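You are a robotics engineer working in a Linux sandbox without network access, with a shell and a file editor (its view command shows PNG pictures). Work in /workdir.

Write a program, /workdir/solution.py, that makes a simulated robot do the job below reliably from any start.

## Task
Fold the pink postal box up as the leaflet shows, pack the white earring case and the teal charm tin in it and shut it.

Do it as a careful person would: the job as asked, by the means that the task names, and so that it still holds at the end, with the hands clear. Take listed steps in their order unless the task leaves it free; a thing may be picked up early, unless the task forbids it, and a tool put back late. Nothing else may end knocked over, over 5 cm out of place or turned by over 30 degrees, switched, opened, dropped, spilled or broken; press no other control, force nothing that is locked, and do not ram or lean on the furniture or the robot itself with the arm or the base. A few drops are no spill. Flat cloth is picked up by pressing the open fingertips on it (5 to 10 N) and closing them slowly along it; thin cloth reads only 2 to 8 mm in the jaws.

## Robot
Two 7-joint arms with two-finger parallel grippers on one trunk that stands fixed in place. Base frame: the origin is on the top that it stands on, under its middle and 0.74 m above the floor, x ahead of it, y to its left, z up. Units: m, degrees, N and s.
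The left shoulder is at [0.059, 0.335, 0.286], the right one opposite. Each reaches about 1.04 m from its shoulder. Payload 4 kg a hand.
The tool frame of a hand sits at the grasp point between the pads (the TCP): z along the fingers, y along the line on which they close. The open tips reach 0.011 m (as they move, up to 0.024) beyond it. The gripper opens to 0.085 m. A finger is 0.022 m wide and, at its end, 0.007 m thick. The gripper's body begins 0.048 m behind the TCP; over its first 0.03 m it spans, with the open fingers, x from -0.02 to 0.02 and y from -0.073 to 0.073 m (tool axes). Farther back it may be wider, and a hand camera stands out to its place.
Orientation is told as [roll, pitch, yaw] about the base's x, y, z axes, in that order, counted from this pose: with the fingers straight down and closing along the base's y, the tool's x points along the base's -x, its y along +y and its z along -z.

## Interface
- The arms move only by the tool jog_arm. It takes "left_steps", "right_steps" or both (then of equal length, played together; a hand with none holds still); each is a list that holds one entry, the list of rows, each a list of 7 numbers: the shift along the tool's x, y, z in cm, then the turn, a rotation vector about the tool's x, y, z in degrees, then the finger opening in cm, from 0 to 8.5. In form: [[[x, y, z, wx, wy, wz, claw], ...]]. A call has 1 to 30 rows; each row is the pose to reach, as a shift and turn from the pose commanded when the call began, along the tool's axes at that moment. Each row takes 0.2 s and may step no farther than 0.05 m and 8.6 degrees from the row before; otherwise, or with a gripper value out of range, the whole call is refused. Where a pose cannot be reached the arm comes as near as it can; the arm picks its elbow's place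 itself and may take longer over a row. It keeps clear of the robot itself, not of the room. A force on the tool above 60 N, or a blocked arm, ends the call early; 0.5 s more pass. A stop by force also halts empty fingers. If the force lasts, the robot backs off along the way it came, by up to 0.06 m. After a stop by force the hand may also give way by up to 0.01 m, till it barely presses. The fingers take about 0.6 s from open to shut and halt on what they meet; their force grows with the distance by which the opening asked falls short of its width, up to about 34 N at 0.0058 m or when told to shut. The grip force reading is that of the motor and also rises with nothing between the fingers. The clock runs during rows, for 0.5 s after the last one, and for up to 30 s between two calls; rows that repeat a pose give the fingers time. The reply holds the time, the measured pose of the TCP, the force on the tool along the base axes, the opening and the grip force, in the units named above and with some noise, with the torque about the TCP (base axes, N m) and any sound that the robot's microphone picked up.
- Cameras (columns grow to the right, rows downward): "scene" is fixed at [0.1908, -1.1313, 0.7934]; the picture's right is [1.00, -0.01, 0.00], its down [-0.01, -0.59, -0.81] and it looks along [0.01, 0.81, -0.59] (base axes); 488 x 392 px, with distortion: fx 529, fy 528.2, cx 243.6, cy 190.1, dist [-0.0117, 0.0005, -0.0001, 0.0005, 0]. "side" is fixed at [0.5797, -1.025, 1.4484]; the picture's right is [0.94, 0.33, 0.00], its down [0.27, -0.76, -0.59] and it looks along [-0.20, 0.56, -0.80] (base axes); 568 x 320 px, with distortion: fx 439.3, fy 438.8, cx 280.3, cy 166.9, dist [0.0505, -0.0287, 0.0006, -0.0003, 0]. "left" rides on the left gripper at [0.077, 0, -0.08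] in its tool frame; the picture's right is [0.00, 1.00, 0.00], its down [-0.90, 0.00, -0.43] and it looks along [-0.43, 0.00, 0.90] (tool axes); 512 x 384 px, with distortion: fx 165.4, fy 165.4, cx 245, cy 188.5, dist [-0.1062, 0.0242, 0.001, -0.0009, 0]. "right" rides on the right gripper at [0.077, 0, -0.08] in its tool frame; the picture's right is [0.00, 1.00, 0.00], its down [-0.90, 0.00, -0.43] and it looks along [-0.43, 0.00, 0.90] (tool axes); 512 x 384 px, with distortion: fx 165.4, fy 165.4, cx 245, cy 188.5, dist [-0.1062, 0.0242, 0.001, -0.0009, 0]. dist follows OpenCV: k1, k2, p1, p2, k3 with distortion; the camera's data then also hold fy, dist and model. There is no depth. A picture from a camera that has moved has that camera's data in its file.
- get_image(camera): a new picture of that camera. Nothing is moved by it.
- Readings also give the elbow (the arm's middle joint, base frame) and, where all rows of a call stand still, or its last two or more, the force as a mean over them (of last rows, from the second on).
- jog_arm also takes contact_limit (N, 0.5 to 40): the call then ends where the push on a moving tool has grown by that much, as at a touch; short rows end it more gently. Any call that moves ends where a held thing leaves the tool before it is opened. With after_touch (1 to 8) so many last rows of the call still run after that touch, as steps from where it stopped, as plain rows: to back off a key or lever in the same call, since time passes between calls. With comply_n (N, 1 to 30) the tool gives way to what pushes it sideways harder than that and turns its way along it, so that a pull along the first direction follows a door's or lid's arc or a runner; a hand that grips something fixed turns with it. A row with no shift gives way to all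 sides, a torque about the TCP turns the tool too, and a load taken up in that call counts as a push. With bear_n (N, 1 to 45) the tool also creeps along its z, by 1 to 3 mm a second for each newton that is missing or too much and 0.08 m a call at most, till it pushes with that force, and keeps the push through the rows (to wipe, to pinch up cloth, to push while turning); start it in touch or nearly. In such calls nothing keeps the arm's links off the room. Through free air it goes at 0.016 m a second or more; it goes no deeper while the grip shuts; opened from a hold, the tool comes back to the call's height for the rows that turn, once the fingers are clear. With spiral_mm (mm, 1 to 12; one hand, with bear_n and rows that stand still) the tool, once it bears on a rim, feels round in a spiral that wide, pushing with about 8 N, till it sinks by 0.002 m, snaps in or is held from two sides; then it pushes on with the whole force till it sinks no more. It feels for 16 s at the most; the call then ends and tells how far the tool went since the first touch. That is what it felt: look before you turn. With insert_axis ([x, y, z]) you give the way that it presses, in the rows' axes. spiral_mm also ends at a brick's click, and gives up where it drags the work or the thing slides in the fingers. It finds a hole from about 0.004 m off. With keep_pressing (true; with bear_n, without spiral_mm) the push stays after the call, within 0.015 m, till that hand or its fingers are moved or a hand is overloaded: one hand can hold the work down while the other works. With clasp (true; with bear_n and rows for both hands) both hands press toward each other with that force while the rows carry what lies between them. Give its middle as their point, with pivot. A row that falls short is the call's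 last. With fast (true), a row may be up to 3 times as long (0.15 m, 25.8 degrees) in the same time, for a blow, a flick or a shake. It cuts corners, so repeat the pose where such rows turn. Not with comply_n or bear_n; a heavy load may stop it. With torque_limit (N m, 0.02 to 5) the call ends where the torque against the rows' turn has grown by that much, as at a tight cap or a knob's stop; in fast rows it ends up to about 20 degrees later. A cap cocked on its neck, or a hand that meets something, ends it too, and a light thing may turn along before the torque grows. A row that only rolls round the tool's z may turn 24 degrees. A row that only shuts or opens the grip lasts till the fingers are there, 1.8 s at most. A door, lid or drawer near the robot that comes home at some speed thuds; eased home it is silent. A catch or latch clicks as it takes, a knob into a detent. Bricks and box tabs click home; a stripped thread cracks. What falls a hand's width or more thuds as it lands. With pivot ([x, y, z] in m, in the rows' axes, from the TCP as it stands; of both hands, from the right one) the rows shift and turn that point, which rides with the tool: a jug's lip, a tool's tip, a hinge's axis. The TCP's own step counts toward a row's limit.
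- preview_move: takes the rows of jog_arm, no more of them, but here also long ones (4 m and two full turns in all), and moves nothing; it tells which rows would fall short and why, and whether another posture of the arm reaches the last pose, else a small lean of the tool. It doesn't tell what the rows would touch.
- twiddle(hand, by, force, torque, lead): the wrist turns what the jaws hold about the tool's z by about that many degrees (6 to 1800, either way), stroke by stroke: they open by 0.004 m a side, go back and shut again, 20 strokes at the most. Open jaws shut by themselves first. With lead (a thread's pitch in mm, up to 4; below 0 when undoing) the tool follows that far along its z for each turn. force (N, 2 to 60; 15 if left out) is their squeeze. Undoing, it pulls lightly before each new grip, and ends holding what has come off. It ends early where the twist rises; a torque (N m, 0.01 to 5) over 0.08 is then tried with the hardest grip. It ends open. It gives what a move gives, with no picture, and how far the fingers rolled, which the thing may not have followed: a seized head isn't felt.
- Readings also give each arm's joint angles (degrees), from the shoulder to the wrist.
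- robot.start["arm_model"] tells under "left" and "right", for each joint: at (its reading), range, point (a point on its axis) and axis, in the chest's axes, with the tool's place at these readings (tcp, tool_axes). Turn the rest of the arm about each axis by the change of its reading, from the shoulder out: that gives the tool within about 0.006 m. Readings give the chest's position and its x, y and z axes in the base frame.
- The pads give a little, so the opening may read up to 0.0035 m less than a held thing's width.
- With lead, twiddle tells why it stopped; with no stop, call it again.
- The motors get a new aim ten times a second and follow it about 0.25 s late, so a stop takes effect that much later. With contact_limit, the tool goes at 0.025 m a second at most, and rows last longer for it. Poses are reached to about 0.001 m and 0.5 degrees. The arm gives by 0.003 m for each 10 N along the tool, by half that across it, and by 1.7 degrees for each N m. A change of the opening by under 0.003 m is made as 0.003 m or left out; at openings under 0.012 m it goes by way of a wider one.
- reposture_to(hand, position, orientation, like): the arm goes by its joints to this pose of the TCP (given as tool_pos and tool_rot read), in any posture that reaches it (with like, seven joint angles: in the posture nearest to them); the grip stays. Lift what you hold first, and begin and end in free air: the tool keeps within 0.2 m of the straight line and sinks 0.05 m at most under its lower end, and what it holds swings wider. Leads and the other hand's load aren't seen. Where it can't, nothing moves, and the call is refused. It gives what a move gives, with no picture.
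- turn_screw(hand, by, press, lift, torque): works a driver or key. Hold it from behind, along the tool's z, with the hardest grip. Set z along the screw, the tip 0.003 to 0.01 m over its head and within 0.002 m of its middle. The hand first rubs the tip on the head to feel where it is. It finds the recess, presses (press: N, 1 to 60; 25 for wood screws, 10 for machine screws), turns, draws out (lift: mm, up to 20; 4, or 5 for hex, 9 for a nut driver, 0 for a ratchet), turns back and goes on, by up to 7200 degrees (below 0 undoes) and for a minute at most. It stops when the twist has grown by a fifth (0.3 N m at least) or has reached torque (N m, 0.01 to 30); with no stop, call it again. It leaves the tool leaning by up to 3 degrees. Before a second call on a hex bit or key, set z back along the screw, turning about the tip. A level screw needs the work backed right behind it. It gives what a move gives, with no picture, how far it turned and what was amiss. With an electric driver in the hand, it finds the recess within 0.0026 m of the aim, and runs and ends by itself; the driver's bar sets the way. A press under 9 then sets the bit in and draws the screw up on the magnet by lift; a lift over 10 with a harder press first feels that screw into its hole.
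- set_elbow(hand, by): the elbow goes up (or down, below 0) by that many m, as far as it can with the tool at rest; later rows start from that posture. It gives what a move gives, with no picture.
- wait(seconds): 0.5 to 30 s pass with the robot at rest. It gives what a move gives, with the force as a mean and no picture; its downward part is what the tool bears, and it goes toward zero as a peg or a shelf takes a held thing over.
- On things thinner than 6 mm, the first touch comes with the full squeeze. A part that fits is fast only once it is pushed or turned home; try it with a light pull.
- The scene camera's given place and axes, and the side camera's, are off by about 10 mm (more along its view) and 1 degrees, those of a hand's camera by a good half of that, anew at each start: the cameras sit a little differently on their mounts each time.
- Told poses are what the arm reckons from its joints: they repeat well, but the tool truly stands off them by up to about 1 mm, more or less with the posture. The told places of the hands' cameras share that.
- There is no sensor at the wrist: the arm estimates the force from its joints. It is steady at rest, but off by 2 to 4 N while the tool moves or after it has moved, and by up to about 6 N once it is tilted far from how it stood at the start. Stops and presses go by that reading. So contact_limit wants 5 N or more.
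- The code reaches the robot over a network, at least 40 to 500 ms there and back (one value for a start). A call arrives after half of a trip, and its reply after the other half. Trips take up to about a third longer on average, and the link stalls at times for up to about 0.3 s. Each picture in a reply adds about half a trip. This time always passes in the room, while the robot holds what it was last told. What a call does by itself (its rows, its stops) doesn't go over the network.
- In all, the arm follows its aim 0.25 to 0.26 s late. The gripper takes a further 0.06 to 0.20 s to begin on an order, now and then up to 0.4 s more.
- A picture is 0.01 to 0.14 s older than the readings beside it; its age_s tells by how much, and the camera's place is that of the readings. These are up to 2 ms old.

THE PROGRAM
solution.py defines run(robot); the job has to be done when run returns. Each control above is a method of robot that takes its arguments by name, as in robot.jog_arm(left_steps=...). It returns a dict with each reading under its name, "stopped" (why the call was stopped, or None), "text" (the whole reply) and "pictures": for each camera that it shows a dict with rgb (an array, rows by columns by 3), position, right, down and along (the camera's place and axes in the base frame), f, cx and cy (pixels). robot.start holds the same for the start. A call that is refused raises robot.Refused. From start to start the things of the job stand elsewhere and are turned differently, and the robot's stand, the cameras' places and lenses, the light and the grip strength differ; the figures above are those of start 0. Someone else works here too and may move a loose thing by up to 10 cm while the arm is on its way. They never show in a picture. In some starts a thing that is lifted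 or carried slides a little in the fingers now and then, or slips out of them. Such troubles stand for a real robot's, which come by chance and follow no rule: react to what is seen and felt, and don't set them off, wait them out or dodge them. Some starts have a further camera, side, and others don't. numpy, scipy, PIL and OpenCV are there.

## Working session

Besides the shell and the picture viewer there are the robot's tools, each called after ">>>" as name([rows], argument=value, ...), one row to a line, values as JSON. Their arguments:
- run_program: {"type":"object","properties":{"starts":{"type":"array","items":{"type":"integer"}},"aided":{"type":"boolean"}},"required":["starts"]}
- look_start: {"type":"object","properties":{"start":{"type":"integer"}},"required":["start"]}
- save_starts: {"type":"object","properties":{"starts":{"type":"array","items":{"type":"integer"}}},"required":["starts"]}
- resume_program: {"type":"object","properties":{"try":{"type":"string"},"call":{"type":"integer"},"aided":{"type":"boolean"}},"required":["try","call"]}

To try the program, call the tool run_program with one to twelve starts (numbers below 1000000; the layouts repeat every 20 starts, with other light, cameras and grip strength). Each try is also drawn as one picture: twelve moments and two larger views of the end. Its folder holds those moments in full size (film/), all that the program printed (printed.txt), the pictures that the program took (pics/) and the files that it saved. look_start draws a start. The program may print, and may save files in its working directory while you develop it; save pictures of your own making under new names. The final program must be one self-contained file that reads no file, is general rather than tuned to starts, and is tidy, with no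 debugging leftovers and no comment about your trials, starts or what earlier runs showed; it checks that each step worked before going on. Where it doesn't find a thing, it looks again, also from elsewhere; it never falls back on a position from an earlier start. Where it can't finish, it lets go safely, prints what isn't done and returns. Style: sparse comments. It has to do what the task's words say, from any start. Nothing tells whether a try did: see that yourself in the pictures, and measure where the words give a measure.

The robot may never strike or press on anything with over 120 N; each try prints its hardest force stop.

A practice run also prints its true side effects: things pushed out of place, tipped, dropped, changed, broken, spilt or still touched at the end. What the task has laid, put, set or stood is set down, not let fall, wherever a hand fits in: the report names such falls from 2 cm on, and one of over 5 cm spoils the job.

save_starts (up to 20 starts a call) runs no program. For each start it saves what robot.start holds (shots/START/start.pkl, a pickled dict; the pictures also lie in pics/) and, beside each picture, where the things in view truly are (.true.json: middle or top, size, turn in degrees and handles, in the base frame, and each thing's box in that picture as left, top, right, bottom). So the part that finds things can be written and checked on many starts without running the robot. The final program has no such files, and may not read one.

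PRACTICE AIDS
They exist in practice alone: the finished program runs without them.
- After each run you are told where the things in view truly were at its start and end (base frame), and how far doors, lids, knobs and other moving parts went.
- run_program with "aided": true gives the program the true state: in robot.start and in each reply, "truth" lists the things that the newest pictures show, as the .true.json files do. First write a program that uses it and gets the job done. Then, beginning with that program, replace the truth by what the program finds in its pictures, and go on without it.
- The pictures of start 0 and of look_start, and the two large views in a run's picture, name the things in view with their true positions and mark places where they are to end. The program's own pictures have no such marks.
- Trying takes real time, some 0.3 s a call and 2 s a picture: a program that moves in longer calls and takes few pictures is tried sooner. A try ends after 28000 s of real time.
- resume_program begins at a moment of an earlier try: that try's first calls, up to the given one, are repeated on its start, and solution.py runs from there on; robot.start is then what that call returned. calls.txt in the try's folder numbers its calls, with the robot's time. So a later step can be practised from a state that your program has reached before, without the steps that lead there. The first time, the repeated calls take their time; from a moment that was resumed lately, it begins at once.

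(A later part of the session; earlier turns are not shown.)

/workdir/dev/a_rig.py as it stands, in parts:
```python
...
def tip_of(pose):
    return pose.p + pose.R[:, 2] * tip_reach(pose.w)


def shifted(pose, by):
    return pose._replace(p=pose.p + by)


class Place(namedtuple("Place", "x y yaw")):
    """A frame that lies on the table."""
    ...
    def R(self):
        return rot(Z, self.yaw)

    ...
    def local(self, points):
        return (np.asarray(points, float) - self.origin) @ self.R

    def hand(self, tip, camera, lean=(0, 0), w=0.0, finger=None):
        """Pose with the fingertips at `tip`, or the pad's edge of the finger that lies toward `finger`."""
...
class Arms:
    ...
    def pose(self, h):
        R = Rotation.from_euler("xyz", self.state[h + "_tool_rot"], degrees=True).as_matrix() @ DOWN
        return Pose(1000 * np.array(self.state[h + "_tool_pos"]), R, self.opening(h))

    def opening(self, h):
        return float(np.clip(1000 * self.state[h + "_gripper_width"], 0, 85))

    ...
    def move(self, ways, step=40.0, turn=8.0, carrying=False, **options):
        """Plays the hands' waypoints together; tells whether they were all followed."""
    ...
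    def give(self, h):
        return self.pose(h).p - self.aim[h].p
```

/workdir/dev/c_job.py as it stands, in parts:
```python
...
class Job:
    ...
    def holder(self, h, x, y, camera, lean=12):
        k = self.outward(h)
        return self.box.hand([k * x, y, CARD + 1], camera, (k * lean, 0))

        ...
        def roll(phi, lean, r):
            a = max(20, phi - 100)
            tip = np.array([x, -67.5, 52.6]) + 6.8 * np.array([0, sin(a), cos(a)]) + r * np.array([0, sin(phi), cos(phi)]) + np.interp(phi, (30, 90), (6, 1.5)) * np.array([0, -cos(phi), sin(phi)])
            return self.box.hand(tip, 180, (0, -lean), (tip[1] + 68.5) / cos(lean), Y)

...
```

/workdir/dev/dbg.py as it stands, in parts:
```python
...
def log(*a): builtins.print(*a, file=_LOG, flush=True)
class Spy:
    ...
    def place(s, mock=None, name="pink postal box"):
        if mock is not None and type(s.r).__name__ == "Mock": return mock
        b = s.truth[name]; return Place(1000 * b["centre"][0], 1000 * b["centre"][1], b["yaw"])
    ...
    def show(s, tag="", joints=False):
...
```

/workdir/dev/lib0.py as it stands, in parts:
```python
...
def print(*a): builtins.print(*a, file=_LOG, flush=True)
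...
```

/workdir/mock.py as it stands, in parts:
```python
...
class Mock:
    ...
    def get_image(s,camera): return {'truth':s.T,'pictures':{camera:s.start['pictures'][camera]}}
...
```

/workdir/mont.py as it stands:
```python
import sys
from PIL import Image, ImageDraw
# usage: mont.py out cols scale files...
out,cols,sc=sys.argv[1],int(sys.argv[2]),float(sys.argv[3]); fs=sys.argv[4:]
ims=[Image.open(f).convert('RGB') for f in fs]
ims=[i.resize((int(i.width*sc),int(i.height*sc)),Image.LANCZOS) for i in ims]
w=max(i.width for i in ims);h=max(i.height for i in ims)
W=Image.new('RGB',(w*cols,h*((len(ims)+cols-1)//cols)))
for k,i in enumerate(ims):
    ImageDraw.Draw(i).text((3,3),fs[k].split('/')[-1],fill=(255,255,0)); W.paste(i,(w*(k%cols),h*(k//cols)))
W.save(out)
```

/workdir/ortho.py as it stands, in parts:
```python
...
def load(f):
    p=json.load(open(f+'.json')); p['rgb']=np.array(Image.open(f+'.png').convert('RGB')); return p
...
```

```bash
cd /workdir && cat dev/c_job.py dev/dbg.py dev/e.py mk.sh
```

```text
CARD = 3.0
HALF_WIDTH, HALF_DEPTH, WALL, EAR_HINGE = 81.5, 66.5, 51.1, 63.3
LID_HINGE, FLAP_HINGE, WING_HINGE, FLAP = 117.6, 240.6, 76.5, 41.5
CLEAR = 75.0


class Panel(namedtuple("Panel", "box hinge out length camera")):
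    """A panel that is folded up by the pad of the finger on its outer side."""

    def finger(self, angle, under, squeeze, lean, w, forward=0.0):
        """The pad reaches `under` past the free edge and is aimed `squeeze` toward the hinge."""
        along, outer = self.out * cos(angle) + Z * sin(angle), self.out * sin(angle) - Z * cos(angle)
        pad = self.out * sin(lean) + Z * cos(lean) if angle < 90 - lean else along
        tip = np.r_[self.hinge, CARD / 2] + along * (self.length - squeeze) + outer * CARD / 2 - pad * under
        tip[2] = max(tip[2], 8 * sin(lean) - 2.3)
        return self.box.hand(tip, self.camera, self.out[:2] * lean + self.box.R[0, :2] * forward, w, self.out)


class Job:
    def __init__(self, robot):
        self.arms = Arms(robot)
        self.box = None

    def outward(self, h):
        return SIDE[h] * np.sign(self.box.R[1, 0])

    def holder(self, h, x, y, camera, lean=12):
        k = self.outward(h)
        return self.box.hand([k * x, y, CARD + 1], camera, (k * lean, 0))

    def begin(self, holder, hold, worker, start, press):
        arms = self.arms
        goals = {holder: hold, worker: start}
        arms.fly({h: shifted(pose, Z * (CLEAR - tip_of(pose)[2])) for h, pose in goals.items()})
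        arms.fly({h: shifted(pose, Z * 8) for h, pose in goals.items()})
        arms.move({holder: shifted(hold, -Z * press / 3), worker: start}, step=4)

    def fold_side(self, h):
        arms, k = self.arms, self.outward(h)
        at = Panel(self.box, (k * HALF_WIDTH, -25), k * X, WALL, -90).finger
        self.begin(OTHER[h], self.holder(OTHER[h], 25, 30, -90), h, at(0, 2, -8, 6, 60), 25)
        arms.move({h: [at(a, 1 if a else 2, 9 - a / 25, 6, 60) for a in range(0, 51, 10)]}, step=5)
        self.note("lift")
        way = [at(42, 3, -6, 10, 60), at(18, 6, -6, 15, 45, 4), at(15, 12, -4, 15, 40, 4)]
        arms.move({h: way + [at(a, 12, 0, 14 + a / 16, 30, 7) for a in range(25, 146, 10)]})
        arms.wait(5)
        self.note("held")
        arms.move({h: [at(a, 6, 0, 20, 40, 7) for a in (130, 115, 100, 85, 75)]})
        arms.rise(HANDS, CLEAR)
        self.note("side")

    def fold_ear(self, h, end):
        arms, k = self.arms, self.outward(h)
        up, inward = np.array([k * cos(86), 0, sin(86)]), np.array([-k * sin(86), 0, cos(86)])
        corner = np.array([k * HALF_WIDTH, end * EAR_HINGE, CARD / 2])

        def at(angle, gap=0.0, radius=36.0, height=14.0):
            along, outer = end * Y * cos(angle) + inward * sin(angle), end * Y * sin(angle) - inward * cos(angle)
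            gap += CARD / 2 + 11 * abs(sin(angle)) + 13 * abs(cos(angle))
            return self.box.hand(corner + up * height + along * radius + outer * gap, 90 * end, (k * 4, end * 4))

        self.begin(OTHER[h], self.holder(OTHER[h], 25, -end * (45 if end < 0 else 25), 90 * end), h, at(0, 14), 18)
        arms.move({h: [at(a) for a in range(3, 154, 15)]})
        arms.wait(4)
        self.note("held")
        way = [at(a) for a in range(135, 44, -15)]
        if end < 0:
            way += [at(0, 15)] + [at(0, gap, -20, 30) for gap in (15, -5, -5, 8)]
        arms.move({h: way}, step=25)
        arms.rise(HANDS, CLEAR)
        self.note("ear")

    def fold_front(self):
        arms, h, x = self.arms, "right", -10
        at = Panel(self.box, (x, -119), -Y, 53, 180).finger
        self.begin("left", self.holder("left", 25, 42, -180, 14), h, at(0, 2, -8, 6, 60), 22)
        arms.move({h: [at(0, 2, 6, 6, 60)] + [at(a, 1, q, 6, 60) for a, q in ((10, 7), (20, 10), (35, 10), (50, 9), (65, 8))]}, step=5)
        self.note("lift")
        arms.move({h: [at(55, 3, -6, 6, 40), at(20, 6, -6, 6, 40), at(16, 9, -4, 6, 40), at(20, 9, 3, 6, 40), at(35, 9, 5, 6, 40), at(50, 9, 5, 6, 40), at(62, 9, 5, 6, 30)]}, step=10)
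        self.note("62")
        at = Panel(self.box, (x, -123.5), -Y, 50, 180).finger
        for a, s in ((75, 16), (90, 19), (105, 22), (120, 24)):
            arms.move({h: at(a, s, 0, 6, 25)}, step=5)
            self.note(str(a))
        arms.wait(2)
        wall = Panel(self.box, (x, -HALF_DEPTH), -Y, 59, 180).finger
        arms.move({h: [at(90, 22, 0, 15, 25), at(55, 22, 0, 35, 80), wall(0, 0, -10, 42, 80)]}, step=15)
        self.note("rel")
        for a in (0, 10, 25, 45):
            arms.move({h: wall(a + 4, 0, 5, 42, 80)}, step=5)
            self.note("w%d" % a)
        arms.move({h: [wall(35, 3, -6, 42, 80), wall(14, 6, -6, 42, 80), wall(12, 14, -2, 42, 80)]}, step=15)
        self.note("rel")
        arms.move({h: [wall(a, 15, 0, 42, 80) for a in range(18, 89, 10)]})
        self.note("up")

        def roll(phi, lean, r):
            a = max(20, phi - 100)
            tip = np.array([x, -67.5, 52.6]) + 6.8 * np.array([0, sin(a), cos(a)]) + r * np.array([0, sin(phi), cos(phi)]) + np.interp(phi, (30, 90), (6, 1.5)) * np.array([0, -cos(phi), sin(phi)])
            return self.box.hand(tip, 180, (0, -lean), (tip[1] + 68.5) / cos(lean), Y)

        for q in ((50, 43, 34), (75, 37, 34), (90, 34, 34), (105, 30, 35), (120, 24, 36), (135, 15, 38), (150, 7, 41), (165, 0, 44)):
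            arms.move({h: roll(*q)}, step=6)
            self.note("roll%d" % q[0])
            if norm(arms.force(h)) > 25:
                raise Failed("jam")
        arms.move({h: [self.box.hand([x, -63.3, 11], 180, w=0)] * 3})
        self.note("shut %.1f" % arms.opening(h))
        arms.move({h: self.box.hand([x, -63.3, 3], 180, w=0)}, step=3)
        self.note("down %.1f" % arms.opening(h))
        if arms.opening(h) > 12:
            raise Failed("jam")
        arms.move({h: [self.box.hand([x, -63.3, 11], 180, w=30)] * 3})
        self.note("open")
        arms.rise([h], 70)
        arms.move({h: [self.box.hand([x, -63.3, 62], 180, w=0)] * 3})
        arms.move({h: self.box.hand([x, -63.3, 48], 180, w=0)}, step=4)
        self.note("press")
        arms.rise(HANDS, CLEAR)
        self.note("front")

import builtins, time
_LOG = open("log.txt", "w")
np.set_printoptions(precision=1, suppress=True, linewidth=200)
def log(*a): builtins.print(*a, file=_LOG, flush=True)
class Spy:
    def __init__(s, robot):
        s.r = robot; s.start = robot.start; s.Refused = robot.Refused; s.truth = {}; s.n = 0; s.t = 0; s.s = None
        if "left_tool_pos" not in s.start: s.start = robot.wait(seconds=0.5)
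        s.take(s.start)
    def take(s, rep):
        if "left_tool_pos" in rep: s.s = rep; s.t = rep["t"]
        t = rep.get("truth")
        if t:
            for x in (t["things"] if isinstance(t, dict) else t): s.truth[x["name"].replace("pink postal box ", "")] = dict(x, t=s.t)
    def __getattr__(s, name):
        f = getattr(s.r, name)
        def g(**kw):
            t0 = s.t; rep = f(**kw); s.n += 1; s.take(rep)
            if name != "get_image":
                extra = [l for l in rep["text"].split("\n") if l and not l.startswith(("t:", "left_", "right_", "chest", "left joints allow", "right joints allow"))]
                if name != "set_elbow" and (extra or rep["stopped"]): log("   #%d" % s.n, name, "%.1fs" % (s.t - t0), str(extra)[:200])
            return rep
        return g
    def place(s, mock=None, name="pink postal box"):
        if mock is not None and type(s.r).__name__ == "Mock": return mock
        b = s.truth[name]; return Place(1000 * b["centre"][0], 1000 * b["centre"][1], b["yaw"])
    last = {}
    def changed(s, n, v):
        if abs(s.last.get(n, 0) - v) < 0.9: return False
        s.last[n] = v; return True
    def show(s, tag="", joints=False):
        T = s.truth; out = ["#%d" % s.n, tag, "t=%.0f" % s.t]
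        if "pink postal box" in T:
            b = T["pink postal box"]
            out += ["%d,%d,%d,%d" % (*np.round(np.array(b["centre"]) * 1000), b["yaw"]), b.get("tilt") or "", " ".join("%s=%.0f" % ("".join(w[0] for w in n.split()), x["now"]) for n, x in sorted(T.items()) if "now" in x and x["t"] >= s.t - 3 and s.changed(n, x["now"]))]
        out += ["F%.0f,%.0f,%.0f" % tuple(s.s[h + "_force"]) for h in HANDS]
        if joints: out += [np.round(s.s["left_joint angles"]), np.round(s.s["right_joint angles"])]
        log(*out)

def run(robot):
    S = Spy(robot); J = Job(S); A = J.arms; J.note = S.show; G = Place(258, 0, 90)
    def loc(): J.box = S.place(G)
    S.get_image(camera="left"); loc()
    try:
        for h in HANDS: J.fold_side(h); loc()
        for h in HANDS: J.fold_ear(h, -1); loc()
        J.fold_front()
    except Failed as e: log("FAILED", e)
cat dev/a_rig.py dev/c_job.py dev/dbg.py dev/e.py > solution.py
```

```bash
cd /workdir && sh mk.sh && echo ok
```

```text
ok
```

>>> resume_program(try="017_start12", call=15, aided=true)

```text
start 12: the program ran to its end; ended at 145 s after 60 calls; force stops 0; side effects: pb box is still touched; pb box inner is still touched; pb box roll is still touched; picture: runs/027_start12/film.png
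truly, at the start (base frame, m): pink postal box middle [0.213, 0.051, 0.002], turned 87.0 degrees; white earring case middle [0.225, 0.277, 0.017], turned 68.0 degrees; pink postal box inside top [0.211, 0.051, 0.003], turned 87.0 degrees; teal charm tin middle [0.306, 0.243, 0.017], turned 68.0 degrees; pink postal box inner wall middle [0.362, 0.044, 0.002], turned to -0.0 degrees (shut 90.0, open 0.0); pink postal box wall top middle [0.334, 0.046, 0.002], turned to -0.0 degrees (shut 90.0, open 0.0); pink postal box front wall middle [0.305, 0.047, 0.002], turned to -0.0 degrees (shut 90.0, open 0.0); pink postal box left front ear middle [0.3, -0.06, 0.002], turned to -0.0 degrees (shut 90.0, open 0.0); pink postal box right front ear middle [0.31, 0.154, 0.002], turned to -0.0 degrees (shut 90.0, open 0.0); pink postal box left side middle [0.208, -0.056, 0.002], turned to -0.0 degrees (shut 90.0, open 0.0); pink postal box right side middle [0.218, 0.158, 0.002], turned to -0.0 degrees (shut 90.0, open 0.0); order board middle [0.267, 0.26, 0.006], turned 68.0 degrees; pink postal box back wall middle [0.121, 0.055, 0.002], turned to -0.0 degrees (shut 90.0, open 0.0); pink postal box left back ear middle [0.116, -0.052, 0.002], turned to 0.0 degrees (shut 90.0, open 0.0); pink postal box right back ear middle [0.126, 0.162, 0.002], turned to 0.0 degrees (shut 90.0, open 0.0)
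truly, at the end (base frame, m): pink postal box middle [0.267, 0.011, 0.001], turned 89.0 degrees; white earring case middle [0.225, 0.277, 0.017], turned 68.0 degrees; pink postal box inside top [0.266, 0.011, 0.003], turned 89.0 degrees; teal charm tin middle [0.306, 0.243, 0.017], turned 68.0 degrees; pink postal box inner wall middle [0.319, 0.01, 0.028], turned to 63.4 degrees (shut 90.0, open 0.0); pink postal box front wall middle [0.334, 0.01, 0.027], turned to 88.8 degrees (shut 90.0, open 0.0); pink postal box wall top middle [0.331, 0.01, 0.052], turned to 96.3 degrees (shut 90.0, open 0.0); pink postal box left front ear middle [0.33, -0.042, 0.027], turned to 89.5 degrees (shut 90.0, open 0.0); pink postal box right front ear middle [0.331, 0.062, 0.027], turned to 89.5 degrees (shut 90.0, open 0.0); pink postal box back wall middle [0.175, 0.012, 0.002], turned to 0.2 degrees (shut 90.0, open 0.0); pink postal box right side middle [0.268, 0.092, 0.027], turned to 90.0 degrees (shut 90.0, open 0.0); pink postal box right back ear middle [0.177, 0.094, 0.027], turned to -0.3 degrees (shut 90.0, open 0.0); pink postal box left side middle [0.266, -0.071, 0.027], turned to 90.0 degrees (shut 90.0, open 0.0); pink postal box left back ear middle [0.174, -0.07, 0.027], turned to -0.2 degrees (shut 90.0, open 0.0); pink postal box lid middle [0.088, 0.013, 0.002], turned to -0.1 degrees (shut 90.0, open 0.0); pink postal box right lid wing middle [0.086, 0.109, 0.002], turned to 0.0 degrees (shut 90.0, open 0.0)
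truly, parts that move: pink postal box inner wall turns from 90 (shut) to 0 (open) degrees: -0 at the start, -0 to 63.4 on the way, 63.4 at the end; pink postal box wall top turns from 90 (shut) to 0 (open) degrees: -0 at the start, -0 to 96.6 on the way, 96.3 at the end; pink postal box front wall turns from 90 (shut) to 0 (open) degrees: -0 at the start, -0.1 to 88.8 on the way, 88.8 at the end; pink postal box left front ear turns from 90 (shut) to 0 (open) degrees: -0 at the start, -10 to 144.2 on the way, 89.5 at the end; pink postal box right front ear turns from 90 (shut) to 0 (open) degrees: -0 at the start, -11.4 to 144.5 on the way, 89.5 at the end; pink postal box left side turns from 90 (shut) to 0 (open) degrees: -0 at the start, -0 to 139.4 on the way, 90 at the end; pink postal box right side turns from 90 (shut) to 0 (open) degrees: -0 at the start, -0 to 140.1 on the way, 90 at the end; pink postal box back wall turns from 90 (shut) to 0 (open) degrees: -0 at the start, -0 to 0.2 on the way, 0.2 at the end
```

```bash
cd /workdir && cat runs/$(ls runs | tail -1)/log.txt
```

```text
#5 lift t=30 267,10,2,89  rs=43 F1,9,2 F-2,-4,20
#7 held t=39 267,10,2,89  rbe=-11 rfe=-11 rs=140 F-2,4,6 F-2,-4,20
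#9 side t=42 267,10,2,89  rbe=-0 rfe=-0 rs=81 F0,0,-3 F-1,0,-0
#13 lift t=50 267,11,1,89  ls=42 F1,5,20 F0,-9,2
#15 held t=59 267,11,1,89  lbe=-10 lfe=-10 ls=139 F1,5,19 F-2,-3,8
#17 side t=62 267,11,2,89  lbe=-0 lfe=-0 ls=81 F-2,-1,-1 F-1,0,0
#22 held t=74 267,11,2,89  rfe=144 rs=78 F0,-1,1 F-1,-2,12
#24 ear t=79 267,11,2,89  rfe=84 rs=81 F-1,-0,-1 F-1,-0,-0
#29 held t=92 267,11,2,89  lfe=144 ls=75 F-2,-0,12 F-1,1,0
#31 ear t=96 267,11,2,89  lfe=83 ls=81 F-2,-2,0 F-1,0,-0
#37 lift t=110 267,11,1,89  iw=17 wt=43 F-4,2,22 F5,-2,6
#38 62 t=114 267,11,1,89  fw=3 iw=14 F-3,3,22 F2,-1,1
#39 75 t=115 267,11,1,89  iw=16 wt=48 F-3,2,22 F4,1,2
#40 90 t=116 267,11,1,89  fw=6 iw=15 wt=58 F-3,2,22 F3,2,2
#41 105 t=117 267,11,1,89  wt=63 F-3,2,22 F5,-0,2
#42 120 t=118 266,11,1,89  fw=0 wt=85 F-3,2,22 F5,-1,2
#44 rel t=122 267,11,1,89  iw=5 wt=46 F-4,3,22 F-0,0,1
#45 w0 t=124 267,11,1,89   F-4,2,22 F1,1,1
#46 w10 t=125 267,11,2,89  fw=8 F-4,2,22 F1,0,-0
#47 w25 t=126 267,11,2,89  fw=21 wt=49 F-4,2,22 F2,-1,-2
#48 w45 t=128 267,11,2,89  fw=39 wt=51 F-4,2,22 F4,-1,-1
#49 rel t=130 267,11,1,89  fw=16 wt=46 F-4,2,22 F1,-1,3
#50 up t=132 267,11,1,89  fw=82 lfe=88 ls=80 rfe=88 rs=80 F-4,2,22 F4,-1,1
#51 roll50 t=134 267,11,1,89  fw=69 iw=2 lfe=85 rfe=85 wt=60 F-4,2,22 F2,-2,9
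#52 roll75 t=135 267,11,1,89  fw=78 iw=7 lfe=93 rfe=92 wt=72 F-4,2,22 F3,-1,5
#53 roll90 t=136 267,11,1,89  fw=80 iw=11 lfe=98 ls=82 rfe=97 rs=83 wt=76 F-4,2,22 F0,-2,11
#54 roll105 t=137 267,11,1,89  fw=82 iw=12 lfe=99 ls=89 rfe=98 rs=89 wt=88 F-4,2,22 F0,0,8
#55 roll120 t=139 267,11,1,89  iw=19 lfe=96 ls=91 rfe=95 rs=91 wt=90 F-4,2,22 F-1,-3,13
#56 roll135 t=140 267,11,1,89  fw=86 iw=56 lfe=90 rfe=89 rs=90 wt=79 F-4,2,22 F-3,-2,12
#57 roll150 t=141 267,11,1,89  fw=89 ls=90 wt=96 F-3,2,22 F-1,-1,10
#58 roll165 t=142 267,11,1,89  iw=63 F-3,2,22 F-5,-3,16
#59 shut 34.7 t=143 267,11,1,89   F-3,2,22 F-13,-3,21
#60 down 39.1 t=145 267,11,1,89   F-3,2,22 F-15,-3,27
FAILED jam
```

View /workdir/runs/027_start12/film.png

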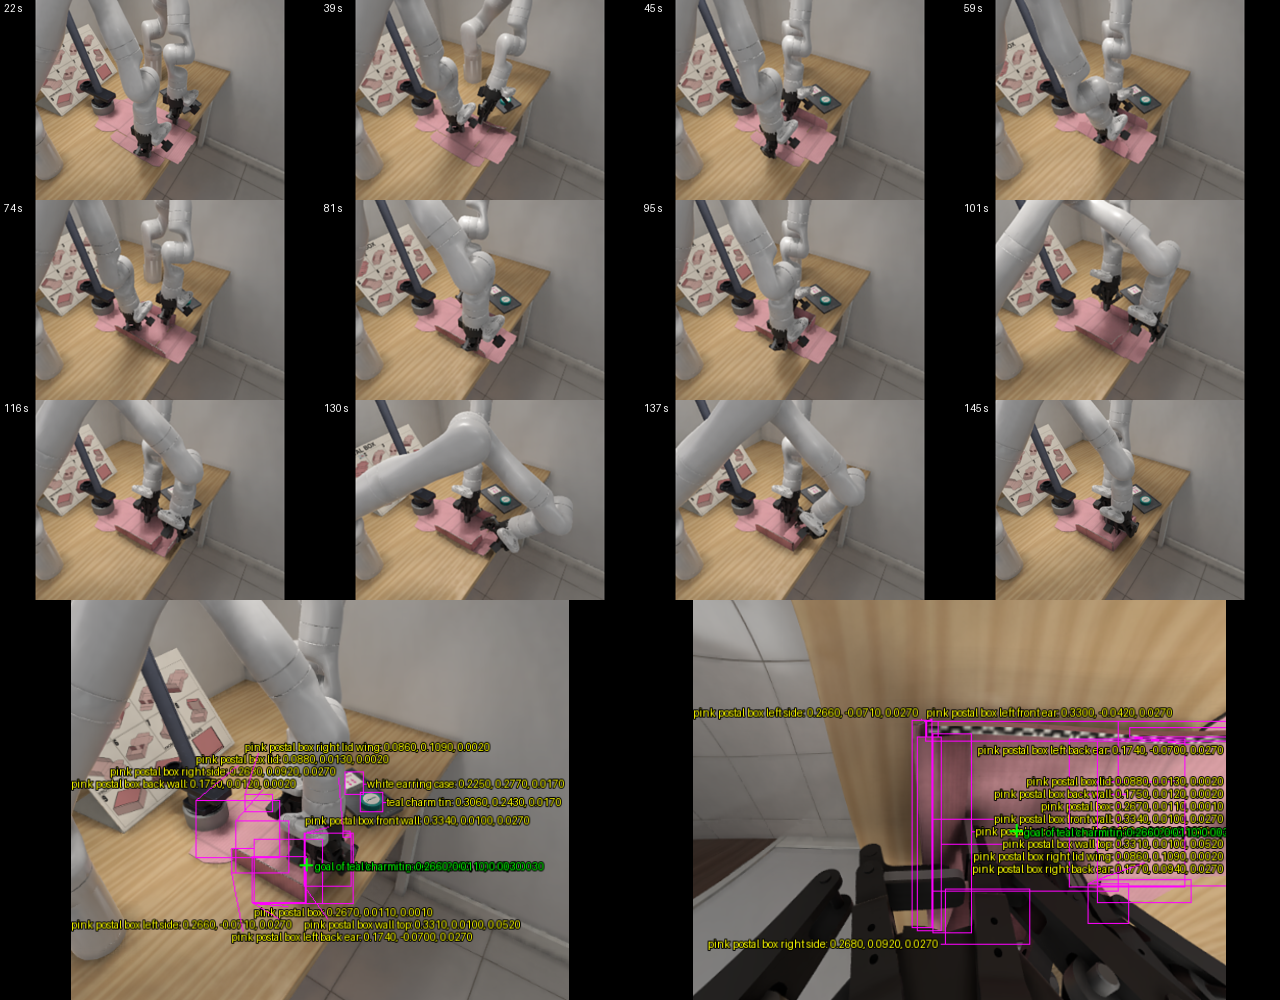

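```bash
cd /workdir && cat dev/e24.py; for r in 024 025 026; do echo == $r; cat runs/${r}_start12/log.txt | cut -c1-150; done; python3 - <<'E'
from tools_truth import truth
import json,glob
t=json.load(open(glob.glob('shots/12/pics/*scene*.true.json')[0]))
t=t['things'] if isinstance(t,dict) else t
for x in t:
    if 'inner' in x['name'] or 'wall top' in x['name'] or 'flap' in x['name'] or x['name'].endswith('lid'): print(x)
E
```

```text
def edge_way(B, hinge, out, length, camera, steps, w=32, floor=-1.5):
    """steps: panel angle, how far the pad reaches under the edge, squeeze, lean"""
    way = []
    for angle, under, squeeze, lean in steps:
        along, outer = out * cos(angle) + Z * sin(angle), out * sin(angle) - Z * cos(angle)
        pad = out * sin(lean) + Z * cos(lean) if angle < 90 - lean else along
        tip = hinge + along * (length - squeeze) + outer * 1.5 - pad * under
        tip[2] = max(tip[2], floor)
        way.append(B.hand(tip, camera, out[:2] * lean, w, out))
    return way

def run(robot):
    S = Spy(robot); A = Arms(S); S.get_image(camera="right"); B = S.place(Place(312, 0, 90)); S.show("start", 1)
    h, o = "right", "left"
    def roll(phi, lean, wall=88):
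        top = np.array([-10, -66.5 - 51.1 * cos(wall), 1.5 + 51.1 * sin(wall)]); a = 0.45 * phi
        tip = top + 6.8 * np.array([0, sin(a), cos(a)]) + 32 * np.array([0, sin(phi), cos(phi)]) + np.interp(phi, (-30, 30, 90), (14, 6, 2)) * np.array([0, -cos(phi), sin(phi)])
        w = (tip[1] + 68) / cos(lean)
        return B.hand(tip, 180, (0, -lean), w if w > 15 else 0, Y)
    A.move({h: [shifted(A.aim[h], -25 * Z)._replace(w=0), shifted(roll(-62, 42, 28), -30 * B.R[:, 1]), roll(-62, 42, 28)]}, step=15); S.show("behind")
    A.move({h: [roll(-40, 42, 48), roll(-15, 42, 68), roll(5, 42, 82), roll(25, 42)]}, step=10); S.show("25")
    for phi, lean in ((45, 42), (60, 40), (75, 37), (90, 34), (105, 30), (120, 24), (135, 17), (150, 9), (168, 0)):
        A.move({h: roll(phi, lean, 88)}, step=6); S.show("roll%d" % phi)
        if norm(A.force(h)) > 25: return
    A.move({h: [B.hand([-10, -63.1, 20], 180, w=0)] * 4}); S.show("shut"); log(round(A.opening(h), 1))
    A.move({h: [B.hand([-10, -63.1, 20], 180, w=30)] * 3}); A.rise(HANDS, 80); S.show("end", 1); S.get_image(camera="right")
== 024
#1 start t=120 312,-6,2,88  fw=39 iw=1 lbe=-14 lfe=85 ls=86 rbe=-12 rfe=88 rs=83 wt=1 F-4,0,13 F1,-0,0 [ 33.  36. -18. 132.  -6.   3.  51.] [  38.   6
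#2 behind t=123 312,-6,2,88  fw=34 iw=0 wt=-0 F-3,-0,13 F1,0,1
#3 25 t=126 312,-6,2,88  fw=90 iw=6 lfe=90 rfe=90 wt=7 F-4,-0,13 F2,-0,0
#4 roll45 t=127 312,-6,2,88  iw=13 lfe=92 rfe=92 wt=18 F-4,-0,13 F1,1,6
#5 roll60 t=128 312,-6,2,88  lfe=95 rfe=94 wt=32 F-4,-0,13 F3,1,5
#6 roll75 t=129 312,-6,2,88  lfe=93 wt=43 F-4,0,13 F3,-0,9
#7 roll90 t=130 312,-6,2,88  fw=89 rfe=96 rs=84 wt=65 F-3,0,13 F-1,0,4
#8 roll105 t=131 312,-6,2,88  fw=88 ls=88 rfe=94 rs=87 wt=81 F-3,0,13 F0,2,4
#9 roll120 t=132 312,-6,2,88  iw=11 lfe=91 ls=90 rfe=90 rs=90 wt=96 F-3,0,13 F0,2,4
#10 roll135 t=134 312,-6,2,88  iw=26 wt=97 F-3,0,13 F-1,1,5
#11 roll150 t=134 312,-6,2,88  iw=49 F-2,0,13 F0,0,6
#12 roll168 t=136 312,-7,1,87  fw=89 iw=64 lfe=90 rfe=90 wt=96 F-3,-0,13 F7,-1,9
#13 shut t=137 312,-7,1,87   F-3,-0,13 F-10,-4,20
17.7
#15 end t=140 328,-8,40,88 11 bw=2 fw=86 iw=49 l=2 wt=82 F-1,0,1 F-0,-1,-0 [ 30.  24. -21. 129.  -7.  18.  50.] [  75.   39.   47.  105.  -35.   52. -
== 025
#1 start t=134 312,-6,2,88  fw=88 iw=49 lbe=-14 lfe=90 ls=90 rbe=-12 rfe=90 rs=90 wt=98 F-2,0,13 F0,0,6 [ 33.  36. -18. 132.  -6.   3.  51.] [ 66.  46
#2 w30 t=136 312,-6,2,88  iw=50 F-2,0,13 F0,-0,3
31.3 2.3
   #3 jog_arm 1.6s ['stopped in row 3 (right hand): the held thing left the tool; the commanded pose is now the measured one']
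#3 w26 t=138 312,-6,2,88  iw=60 F-1,-1,2 F-2,1,1
26.0 1.9
#4 w23 t=138 312,-7,2,88  iw=62 F-1,-2,2 F-2,0,1
24.5 3.8
#5 w20 t=139 314,-7,2,88 1 iw=64 wt=96 F0,-2,3 F-2,1,-1
23.6 12.1
#6 w17 t=141 315,-7,3,88 2 bw=2 iw=71 wt=91 F-0,-2,4 F-1,-1,-0
22.0 17.3
#7 w13 t=142 315,-7,4,88 2 iw=80 wt=85 F-0,-2,4 F-2,0,1
20.1 22.7
#8 shut t=143 315,-7,3,88 1  F-0,-2,4 F-3,1,1
20.1
#9 open t=144 318,-8,2,88  bw=0 fw=84 iw=55 wt=74 F-1,-0,3 F-2,1,1
#10 end t=146 325,-8,52,88 11 fw=79 iw=53 lfe=89 ls=89 rfe=89 rs=89 wt=67 F0,-1,-1 F0,-0,-0 [ 30.  23. -21. 129.  -7.  18.  50.] [  76.   38.   47.  1
== 026
#1 start t=132 312,-6,2,88  fw=88 iw=11 lbe=-14 lfe=91 ls=90 rbe=-12 rfe=90 rs=90 wt=96 F-3,0,13 F0,2,4 [ 33.  36. -18. 132.  -6.   3.  51.] [ 55.  52
#2 phi125 t=134 312,-6,2,88  iw=25 wt=97 F-2,0,13 F-1,1,4
44.2 45.0 1.4
#3 phi135 t=135 312,-6,2,88  iw=34 F-2,0,13 F-3,-0,1
37.7 38.7 2.4
   #4 jog_arm 1.5s ['stopped in row 1 (right hand): the held thing left the tool; the commanded pose is now the measured one']
#5 phi145 t=137 312,-7,2,88  iw=45 lfe=90 rfe=90 wt=96 F-1,-1,3 F-1,-1,1
30.4 31.3 1.6
#6 phi155 t=138 311,-7,2,88  iw=56 wt=97 F0,-1,3 F-2,1,-0
23.4 22.9 4.1
#7 phi165 t=140 313,-7,2,88 1 iw=63 F1,-1,3 F-2,1,-1
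17.1 19.2 6.5
#8 phi175 t=141 315,-8,3,89 2 bw=2 iw=69 wt=92 F1,-1,4 F-3,0,-0
11.6 18.3 27.9
#9 shut t=142 315,-8,3,89 2  F1,-1,4 F-3,0,-0
18.3
#10 down t=143 315,-8,2,89  bw=0 F1,-1,3 F-5,-3,17
18.3
#11 open t=145 314,-8,2,88  fw=72 iw=37 lfe=88 ls=87 rfe=88 rs=86 wt=56 F-0,-1,4 F1,0,-0
#12 up t=146 314,-8,2,88  fw=50 lfe=85 F-1,-1,4 F0,1,0
#14 press t=149 312,-7,2,88  fw=28 iw=35 wt=88 F-2,-0,5 F6,-2,7
[382.  -18.5  50.1]
#15 end t=150 272,-6,6,88 2 fw=24 iw=31 wt=46 F0,-1,1 F-1,-1,0 [ 30.  24. -21. 129.  -7.  18.  50.] [  75.   39.   46.  105.  -35.   52. -104.]
{'name': 'pink postal box inner wall', 'centre': [0.362, 0.044, 0.002], 'handles': [[0.379, 0.044, 0.002]], 'moves': 'turns', 'axis': [-0.05, -1.0, 0.0], 'pivot': [0.337, 0.045, 0.002], 'now': -0.0, 'shut_open': [90.0, 0.0], 'box': [242, 236, 301, 295]}
{'name': 'pink postal box wall top', 'centre': [0.334, 0.046, 0.002], 'moves': 'turns', 'axis': [-0.05, -1.0, 0.0], 'pivot': [0.33, 0.046, 0.002], 'now': -0.0, 'shut_open': [90.0, 0.0], 'box': [239, 236, 282, 284]}
```

```bash
cd /workdir && cp dev/e.py dev/e27.py && cat > dev/e.py <<'E'

def run(robot):
    S = Spy(robot); J = Job(S); A = J.arms; J.note = S.show; G = Place(258, 0, 90)
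    S.get_image(camera="right"); B = J.box = S.place(G); h = "right"
    A.move({"left": shifted(J.holder("left", 25, 42, -180, 14), -Z * 8)}, step=4); S.show("start")
    for y, z in ((-42, 14), (-47, 13), (-51, 15), (-55, 17), (-58, 19), (-61, 21), (-64, 23), (-67, 24), (-70, 24)):
        A.move({h: B.hand([-10, y, z], 180, (0, 0), 50, Y)}, step=3); S.show("y%d" % y); log(B.R.T @ A.give(h))
    A.move({h: B.hand([-10, -64, 12], 180, (0, 0), 50, Y)}, step=3); S.show("down")
    A.move({h: B.hand([-10, -50, 14], 180, (0, 0), 50, Y)}, step=3); S.show("rel")
    A.move({h: B.hand([-10, -35, 20], 180, (0, 0), 70, Y)}, step=3); S.show("rel")
E
sh mk.sh
```

```text
(no output)
```

>>> resume_program(try="027_start12", call=72, aided=true)

```text
start 12: the program ran to its end; ended at 158 s after 15 calls; force stops 0; side effects: pb box is still touched; pb box front is still touched; picture: runs/028_start12/film.png
truly, at the start (base frame, m): pink postal box middle [0.213, 0.051, 0.002], turned 87.0 degrees; white earring case middle [0.225, 0.277, 0.017], turned 68.0 degrees; pink postal box inside top [0.211, 0.051, 0.003], turned 87.0 degrees; teal charm tin middle [0.306, 0.243, 0.017], turned 68.0 degrees; pink postal box inner wall middle [0.362, 0.044, 0.002], turned to -0.0 degrees (shut 90.0, open 0.0); pink postal box wall top middle [0.334, 0.046, 0.002], turned to -0.0 degrees (shut 90.0, open 0.0); pink postal box front wall middle [0.305, 0.047, 0.002], turned to -0.0 degrees (shut 90.0, open 0.0); pink postal box left front ear middle [0.3, -0.06, 0.002], turned to -0.0 degrees (shut 90.0, open 0.0); pink postal box right front ear middle [0.31, 0.154, 0.002], turned to -0.0 degrees (shut 90.0, open 0.0); pink postal box left side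 middle [0.208, -0.056, 0.002], turned to -0.0 degrees (shut 90.0, open 0.0); pink postal box right side middle [0.218, 0.158, 0.002], turned to -0.0 degrees (shut 90.0, open 0.0); order board middle [0.267, 0.26, 0.006], turned 68.0 degrees; pink postal box back wall middle [0.121, 0.055, 0.002], turned to -0.0 degrees (shut 90.0, open 0.0); pink postal box left back ear middle [0.116, -0.052, 0.002], turned to 0.0 degrees (shut 90.0, open 0.0); pink postal box right back ear middle [0.126, 0.162, 0.002], turned to 0.0 degrees (shut 90.0, open 0.0)
truly, at the end (base frame, m): pink postal box middle [0.281, 0.01, 0.001], turned 90.0 degrees; white earring case middle [0.225, 0.277, 0.017], turned 68.0 degrees; pink postal box inside top [0.279, 0.01, 0.003], turned 90.0 degrees; teal charm tin middle [0.306, 0.243, 0.017], turned 68.0 degrees; pink postal box inner wall middle [0.324, 0.01, 0.044], turned to 49.8 degrees (shut 90.0, open 0.0); pink postal box front wall middle [0.35, 0.01, 0.027], turned to 83.7 degrees (shut 90.0, open 0.0); pink postal box wall top middle [0.349, 0.01, 0.054], turned to 73.0 degrees (shut 90.0, open 0.0); pink postal box left front ear middle [0.344, -0.042, 0.028], turned to 89.1 degrees (shut 90.0, open 0.0); pink postal box back wall middle [0.188, 0.011, 0.002], turned to 0.2 degrees (shut 90.0, open 0.0); pink postal box right front ear middle [0.344, 0.063, 0.028], turned to 89.1 degrees (shut 90.0, open 0.0); pink postal box right side middle [0.281, 0.093, 0.027], turned to 88.6 degrees (shut 90.0, open 0.0); pink postal box left side middle [0.28, -0.072, 0.027], turned to 88.6 degrees (shut 90.0, open 0.0); pink postal box left back ear middle [0.189, -0.072, 0.027], turned to -0.2 degrees (shut 90.0, open 0.0); pink postal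 box lid middle [0.101, 0.011, 0.002], turned to -0.1 degrees (shut 90.0, open 0.0); pink postal box right lid wing middle [0.098, 0.107, 0.002], turned to 0.0 degrees (shut 90.0, open 0.0); pink postal box left lid wing middle [0.098, -0.085, 0.002], turned to 0.0 degrees (shut 90.0, open 0.0)
truly, parts that move: pink postal box inner wall turns from 90 (shut) to 0 (open) degrees: -0 at the start, -0 to 69.8 on the way, 49.8 at the end; pink postal box wall top turns from 90 (shut) to 0 (open) degrees: -0 at the start, -0 to 96.5 on the way, 73 at the end; pink postal box front wall turns from 90 (shut) to 0 (open) degrees: -0 at the start, -0.1 to 89.1 on the way, 83.7 at the end; pink postal box left front ear turns from 90 (shut) to 0 (open) degrees: -0 at the start, -10 to 144.2 on the way, 89.1 at the end; pink postal box right front ear turns from 90 (shut) to 0 (open) degrees: -0 at the start, -11.4 to 144.5 on the way, 89.1 at the end; pink postal box left side turns from 90 (shut) to 0 (open) degrees: -0 at the start, -0 to 139.4 on the way, 88.6 at the end; pink postal box right side turns from 90 (shut) to 0 (open) degrees: -0 at the start, -0 to 140.1 on the way, 88.6 at the end; pink postal box back wall turns from 90 (shut) to 0 (open) degrees: -0 at the start, -0 to 0.3 on the way, 0.2 at the end
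```

```bash
cd /workdir && cat runs/$(ls runs | tail -1)/log.txt
```

```text
#2 start t=142 267,11,1,89  fw=89 iw=56 lfe=90 ls=90 rfe=90 rs=90 wt=96 F-5,4,44 F-1,-1,10
#3 y-42 t=145 267,11,1,89  iw=64 F-5,5,44 F-3,1,8
[ 0.7  0.2 -0. ]
#4 y-47 t=146 267,11,1,89   F-5,4,43 F-9,-0,14
[0.6 4.5 1. ]
#5 y-51 t=146 267,11,1,89   F-5,4,43 F-14,-0,11
[ 0.7  8.  -1.3]
   #6 jog_arm 1.6s ['stopped in row 2 (right hand): the held thing left the tool; the commanded pose is now the measured one']
#7 y-55 t=149 279,11,1,89  iw=62 wt=92 F0,2,27 F-4,0,-0
[-0.4  1.4 -0.8]
#8 y-58 t=150 279,10,1,89  iw=63 F0,2,27 F-4,-0,-0
[-0.9  1.8 -0.9]
#9 y-61 t=151 279,10,1,90  iw=66 F0,2,27 F-5,-0,0
[-1.1  2.6 -1.3]
#10 y-64 t=152 279,10,1,90  iw=70 F0,2,27 F-6,0,-0
[-1.5  2.3 -1.8]
#11 y-67 t=153 280,10,1,90   F1,2,27 F-8,-0,-2
[-1.1  4.6 -2.3]
#12 y-70 t=154 280,11,1,90   F2,2,27 F-10,1,-2
[-0.9  6.3 -2.4]
#13 down t=155 281,10,1,90   F2,2,27 F-5,0,8
#14 rel t=157 281,10,1,90  iw=60 wt=90 F2,2,27 F-1,-1,1
#15 rel t=158 281,10,1,90  fw=84 iw=50 ls=89 rs=89 wt=73 F2,2,27 F-0,1,1
```

```bash
cd /workdir && cat > dev/e.py <<'E'

def run(robot):
    S = Spy(robot); J = Job(S); A = J.arms; J.note = S.show; G = Place(258, 0, 90)
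    S.get_image(camera="right"); B = J.box = S.place(G); h = "right"
    A.move({"left": shifted(J.holder("left", 25, 42, -180, 14), -Z * 2)}, step=4); S.show("start")
    def info(tag): S.show(tag); log("   give", B.R.T @ A.give(h), "w %.1f f %.1f" % (A.opening(h), S.s[h + "_finger_force"]), B.local(tip_of(A.pose(h))))
    for y, z in ((-37, 10), (-36, 4.5)):
        A.move({h: B.hand([-10, y, z], 180, (0, 0), y + 70, Y)}, step=3); info("y%d" % y)
    for c, w in ((-54, 26), (-56, 20), (-58, 12), (-60, 0), (-62, 0), (-63, 0)):
        A.move({h: [B.hand([-10, c, 5], 180, (0, 0), w)] * 3}, step=3); info("w%d" % w)
    A.move({h: B.hand([-10, -63, 8], 180, (0, 0), 0)}, step=3); info("up")
    A.move({h: B.hand([-10, -63, 11], 180, (0, 0), 0)}, step=3); info("up")
    A.move({h: B.hand([-10, -63, 2], 180, (0, 0), 0)}, step=3); info("down")
    A.move({h: [B.hand([-10, -60, 5], 180, (0, 0), 40)] * 3}, step=3); info("rel")
    S.get_image(camera="right")
E
sh mk.sh
```

```text
(no output)
```

>>> resume_program(try="027_start12", call=72, aided=true)

```text
start 12: the program ran to its end; ended at 156 s after 15 calls; force stops 0; side effects: pb box is still touched; pb box inner is still touched; pb box roll is still touched; picture: runs/029_start12/film.png
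truly, at the start (base frame, m): pink postal box middle [0.213, 0.051, 0.002], turned 87.0 degrees; white earring case middle [0.225, 0.277, 0.017], turned 68.0 degrees; pink postal box inside top [0.211, 0.051, 0.003], turned 87.0 degrees; teal charm tin middle [0.306, 0.243, 0.017], turned 68.0 degrees; pink postal box inner wall middle [0.362, 0.044, 0.002], turned to -0.0 degrees (shut 90.0, open 0.0); pink postal box wall top middle [0.334, 0.046, 0.002], turned to -0.0 degrees (shut 90.0, open 0.0); pink postal box front wall middle [0.305, 0.047, 0.002], turned to -0.0 degrees (shut 90.0, open 0.0); pink postal box left front ear middle [0.3, -0.06, 0.002], turned to -0.0 degrees (shut 90.0, open 0.0); pink postal box right front ear middle [0.31, 0.154, 0.002], turned to -0.0 degrees (shut 90.0, open 0.0); pink postal box left side middle [0.208, -0.056, 0.002], turned to -0.0 degrees (shut 90.0, open 0.0); pink postal box right side middle [0.218, 0.158, 0.002], turned to -0.0 degrees (shut 90.0, open 0.0); order board middle [0.267, 0.26, 0.006], turned 68.0 degrees; pink postal box back wall middle [0.121, 0.055, 0.002], turned to -0.0 degrees (shut 90.0, open 0.0); pink postal box left back ear middle [0.116, -0.052, 0.002], turned to 0.0 degrees (shut 90.0, open 0.0); pink postal box right back ear middle [0.126, 0.162, 0.002], turned to 0.0 degrees (shut 90.0, open 0.0)
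truly, at the end (base frame, m): pink postal box middle [0.268, 0.011, 0.001], turned 89.0 degrees; white earring case middle [0.225, 0.277, 0.017], turned 68.0 degrees; pink postal box inside top [0.266, 0.011, 0.003], turned 89.0 degrees; teal charm tin middle [0.306, 0.243, 0.017], turned 68.0 degrees; pink postal box inner wall middle [0.318, 0.01, 0.029], turned to 60.0 degrees (shut 90.0, open 0.0); pink postal box front wall middle [0.335, 0.01, 0.027], turned to 88.7 degrees (shut 90.0, open 0.0); pink postal box wall top middle [0.332, 0.01, 0.052], turned to 96.3 degrees (shut 90.0, open 0.0); pink postal box left front ear middle [0.331, -0.042, 0.027], turned to 89.5 degrees (shut 90.0, open 0.0); pink postal box back wall middle [0.176, 0.012, 0.002], turned to 0.2 degrees (shut 90.0, open 0.0); pink postal box right side middle [0.269, 0.092, 0.027], turned to 90.0 degrees (shut 90.0, open 0.0); pink postal box right back ear middle [0.177, 0.093, 0.027], turned to -0.3 degrees (shut 90.0, open 0.0); pink postal box left side middle [0.267, -0.071, 0.027], turned to 90.0 degrees (shut 90.0, open 0.0); pink postal box left back ear middle [0.176, -0.07, 0.027], turned to -0.2 degrees (shut 90.0, open 0.0); pink postal box lid middle [0.089, 0.013, 0.002], turned to -0.1 degrees (shut 90.0, open 0.0); pink postal box right lid wing middle [0.087, 0.109, 0.002], turned to 0.0 degrees (shut 90.0, open 0.0); pink postal box left lid wing middle [0.085, -0.083, 0.002], turned to 0.0 degrees (shut 90.0, open 0.0)
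truly, parts that move: pink postal box inner wall turns from 90 (shut) to 0 (open) degrees: -0 at the start, -0 to 63.6 on the way, 60 at the end; pink postal box wall top turns from 90 (shut) to 0 (open) degrees: -0 at the start, -0 to 96.5 on the way, 96.3 at the end; pink postal box front wall turns from 90 (shut) to 0 (open) degrees: -0 at the start, -0 to 88.9 on the way, 88.7 at the end; pink postal box left front ear turns from 90 (shut) to 0 (open) degrees: -0 at the start, -0 to 89.5 on the way, 89.5 at the end; pink postal box right front ear turns from 90 (shut) to 0 (open) degrees: -0 at the start, -0 to -0 on the way, -0 at the end; pink postal box left side turns from 90 (shut) to 0 (open) degrees: -0 at the start, -0 to 90 on the way, 90 at the end; pink postal box right side turns from 90 (shut) to 0 (open) degrees: -0 at the start, -0 to 90 on the way, 90 at the end; pink postal box back wall turns from 90 (shut) to 0 (open) degrees: -0 at the start, -0 to 0.2 on the way, 0.2 at the end
```

```bash
cd /workdir && cat runs/$(ls runs | tail -1)/log.txt
```

```text
#2 start t=142 267,11,1,89  fw=89 iw=56 lfe=90 ls=90 rs=90 wt=96 F-4,2,27 F-1,-1,10
#3 y-37 t=144 267,11,1,89  iw=63 F-4,2,28 F-0,-1,14
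   give [ 0.6 -2.   2.7] w 40.9 f 6.0 [ -9.3 -55.5  13.7]
#4 y-36 t=144 267,11,1,89   F-4,2,27 F-1,-5,26
   give [ 0.8 -2.3  8. ] w 41.5 f 6.1 [ -9.  -55.5  13.4]
#5 w26 t=146 267,11,1,89   F-4,2,27 F-3,-4,24
   give [ 0.8 -1.4  6.9] w 41.5 f 5.7 [ -9.  -55.6  13.4]
#6 w20 t=147 267,11,1,89   F-3,2,27 F-5,-4,24
   give [0.8 0.6 6.6] w 41.5 f 6.4 [ -9.  -55.5  13.4]
#7 w12 t=148 267,11,1,89   F-3,2,27 F-8,-4,25
   give [0.9 2.4 6.5] w 41.2 f 6.1 [ -8.9 -55.7  13.5]
#8 w0 t=149 267,11,1,89   F-3,2,27 F-10,-4,25
   give [0.9 4.2 6.8] w 41.2 f 6.0 [ -8.9 -55.8  13.5]
#9 w0 t=150 267,11,1,89   F-3,2,27 F-13,-4,26
   give [0.8 5.7 7. ] w 40.9 f 6.2 [ -9.  -56.3  13.7]
#10 w0 t=151 267,11,1,89   F-2,2,26 F-14,-3,28
   give [0.9 6.4 7. ] w 40.9 f 6.3 [ -8.9 -56.6  13.7]
#11 up t=152 268,11,1,89   F-2,2,26 F-13,-1,21
   give [0.9 6.2 4.1] w 40.9 f 6.1 [ -9.  -56.7  13.8]
#12 up t=153 268,11,1,89   F-2,2,26 F-11,1,14
   give [1.  6.2 1.5] w 40.3 f 5.2 [ -8.9 -56.6  14.1]
#13 down t=155 268,11,1,89   F-2,2,26 F-14,-5,34
   give [ 1.1  5.9 10.3] w 40.9 f 5.6 [ -8.7 -57.   14. ]
#14 rel t=156 268,11,1,89  iw=60 F-2,2,26 F-10,-4,25
   give [1.5 3.  7.1] w 47.1 f 3.4 [ -8.3 -57.2  13.2]
```

```bash
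cd /workdir && ls runs/029_start12/pics runs/029_start12/film && python3 mont.py v/m.png 2 1.5 runs/029_start12/pics/*right.png
```

```text
runs/029_start12/film:
00_140s.png
01_140s.png
02_148s.png
03_148s.png
04_148s.png
05_148s.png
06_156s.png
07_156s.png
08_156s.png
09_156s.png
10_156s.png
11_156s.png

runs/029_start12/pics:
096_right.json
096_right.png
112_right.json
112_right.png
```

View /workdir/v/m.png

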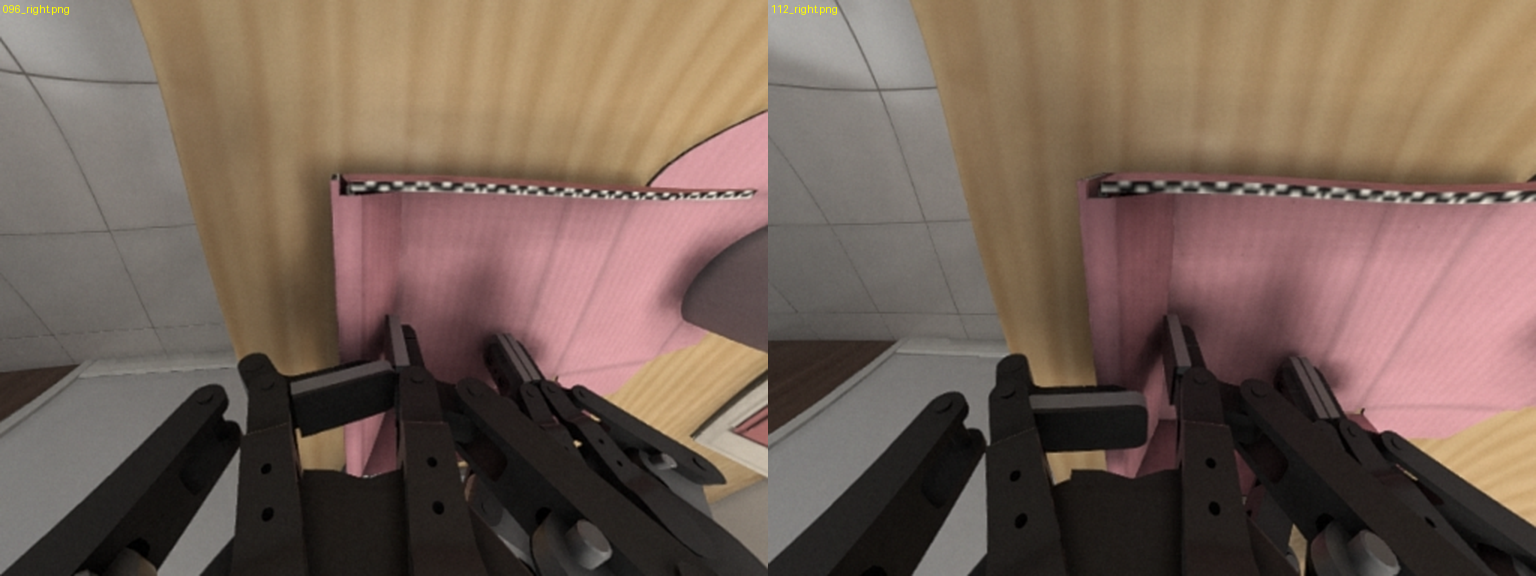

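```bash
cd /workdir
sed -i 's/A.move({"left": shifted(J.holder("left", 25, 42, -180, 14), -Z \* 2)}, step=4)/A.move({"left": shifted(A.aim["left"]._replace(w=0), -Z * 6)}, step=4)/' dev/e.py && sh mk.sh && tail -5 runs/024_start12/calls.txt
```

```text
75 135.9 s jog_arm
76 137.2 s jog_arm
77 139.0 s jog_arm
78 140.4 s jog_arm
79 140.4 s get_image
```

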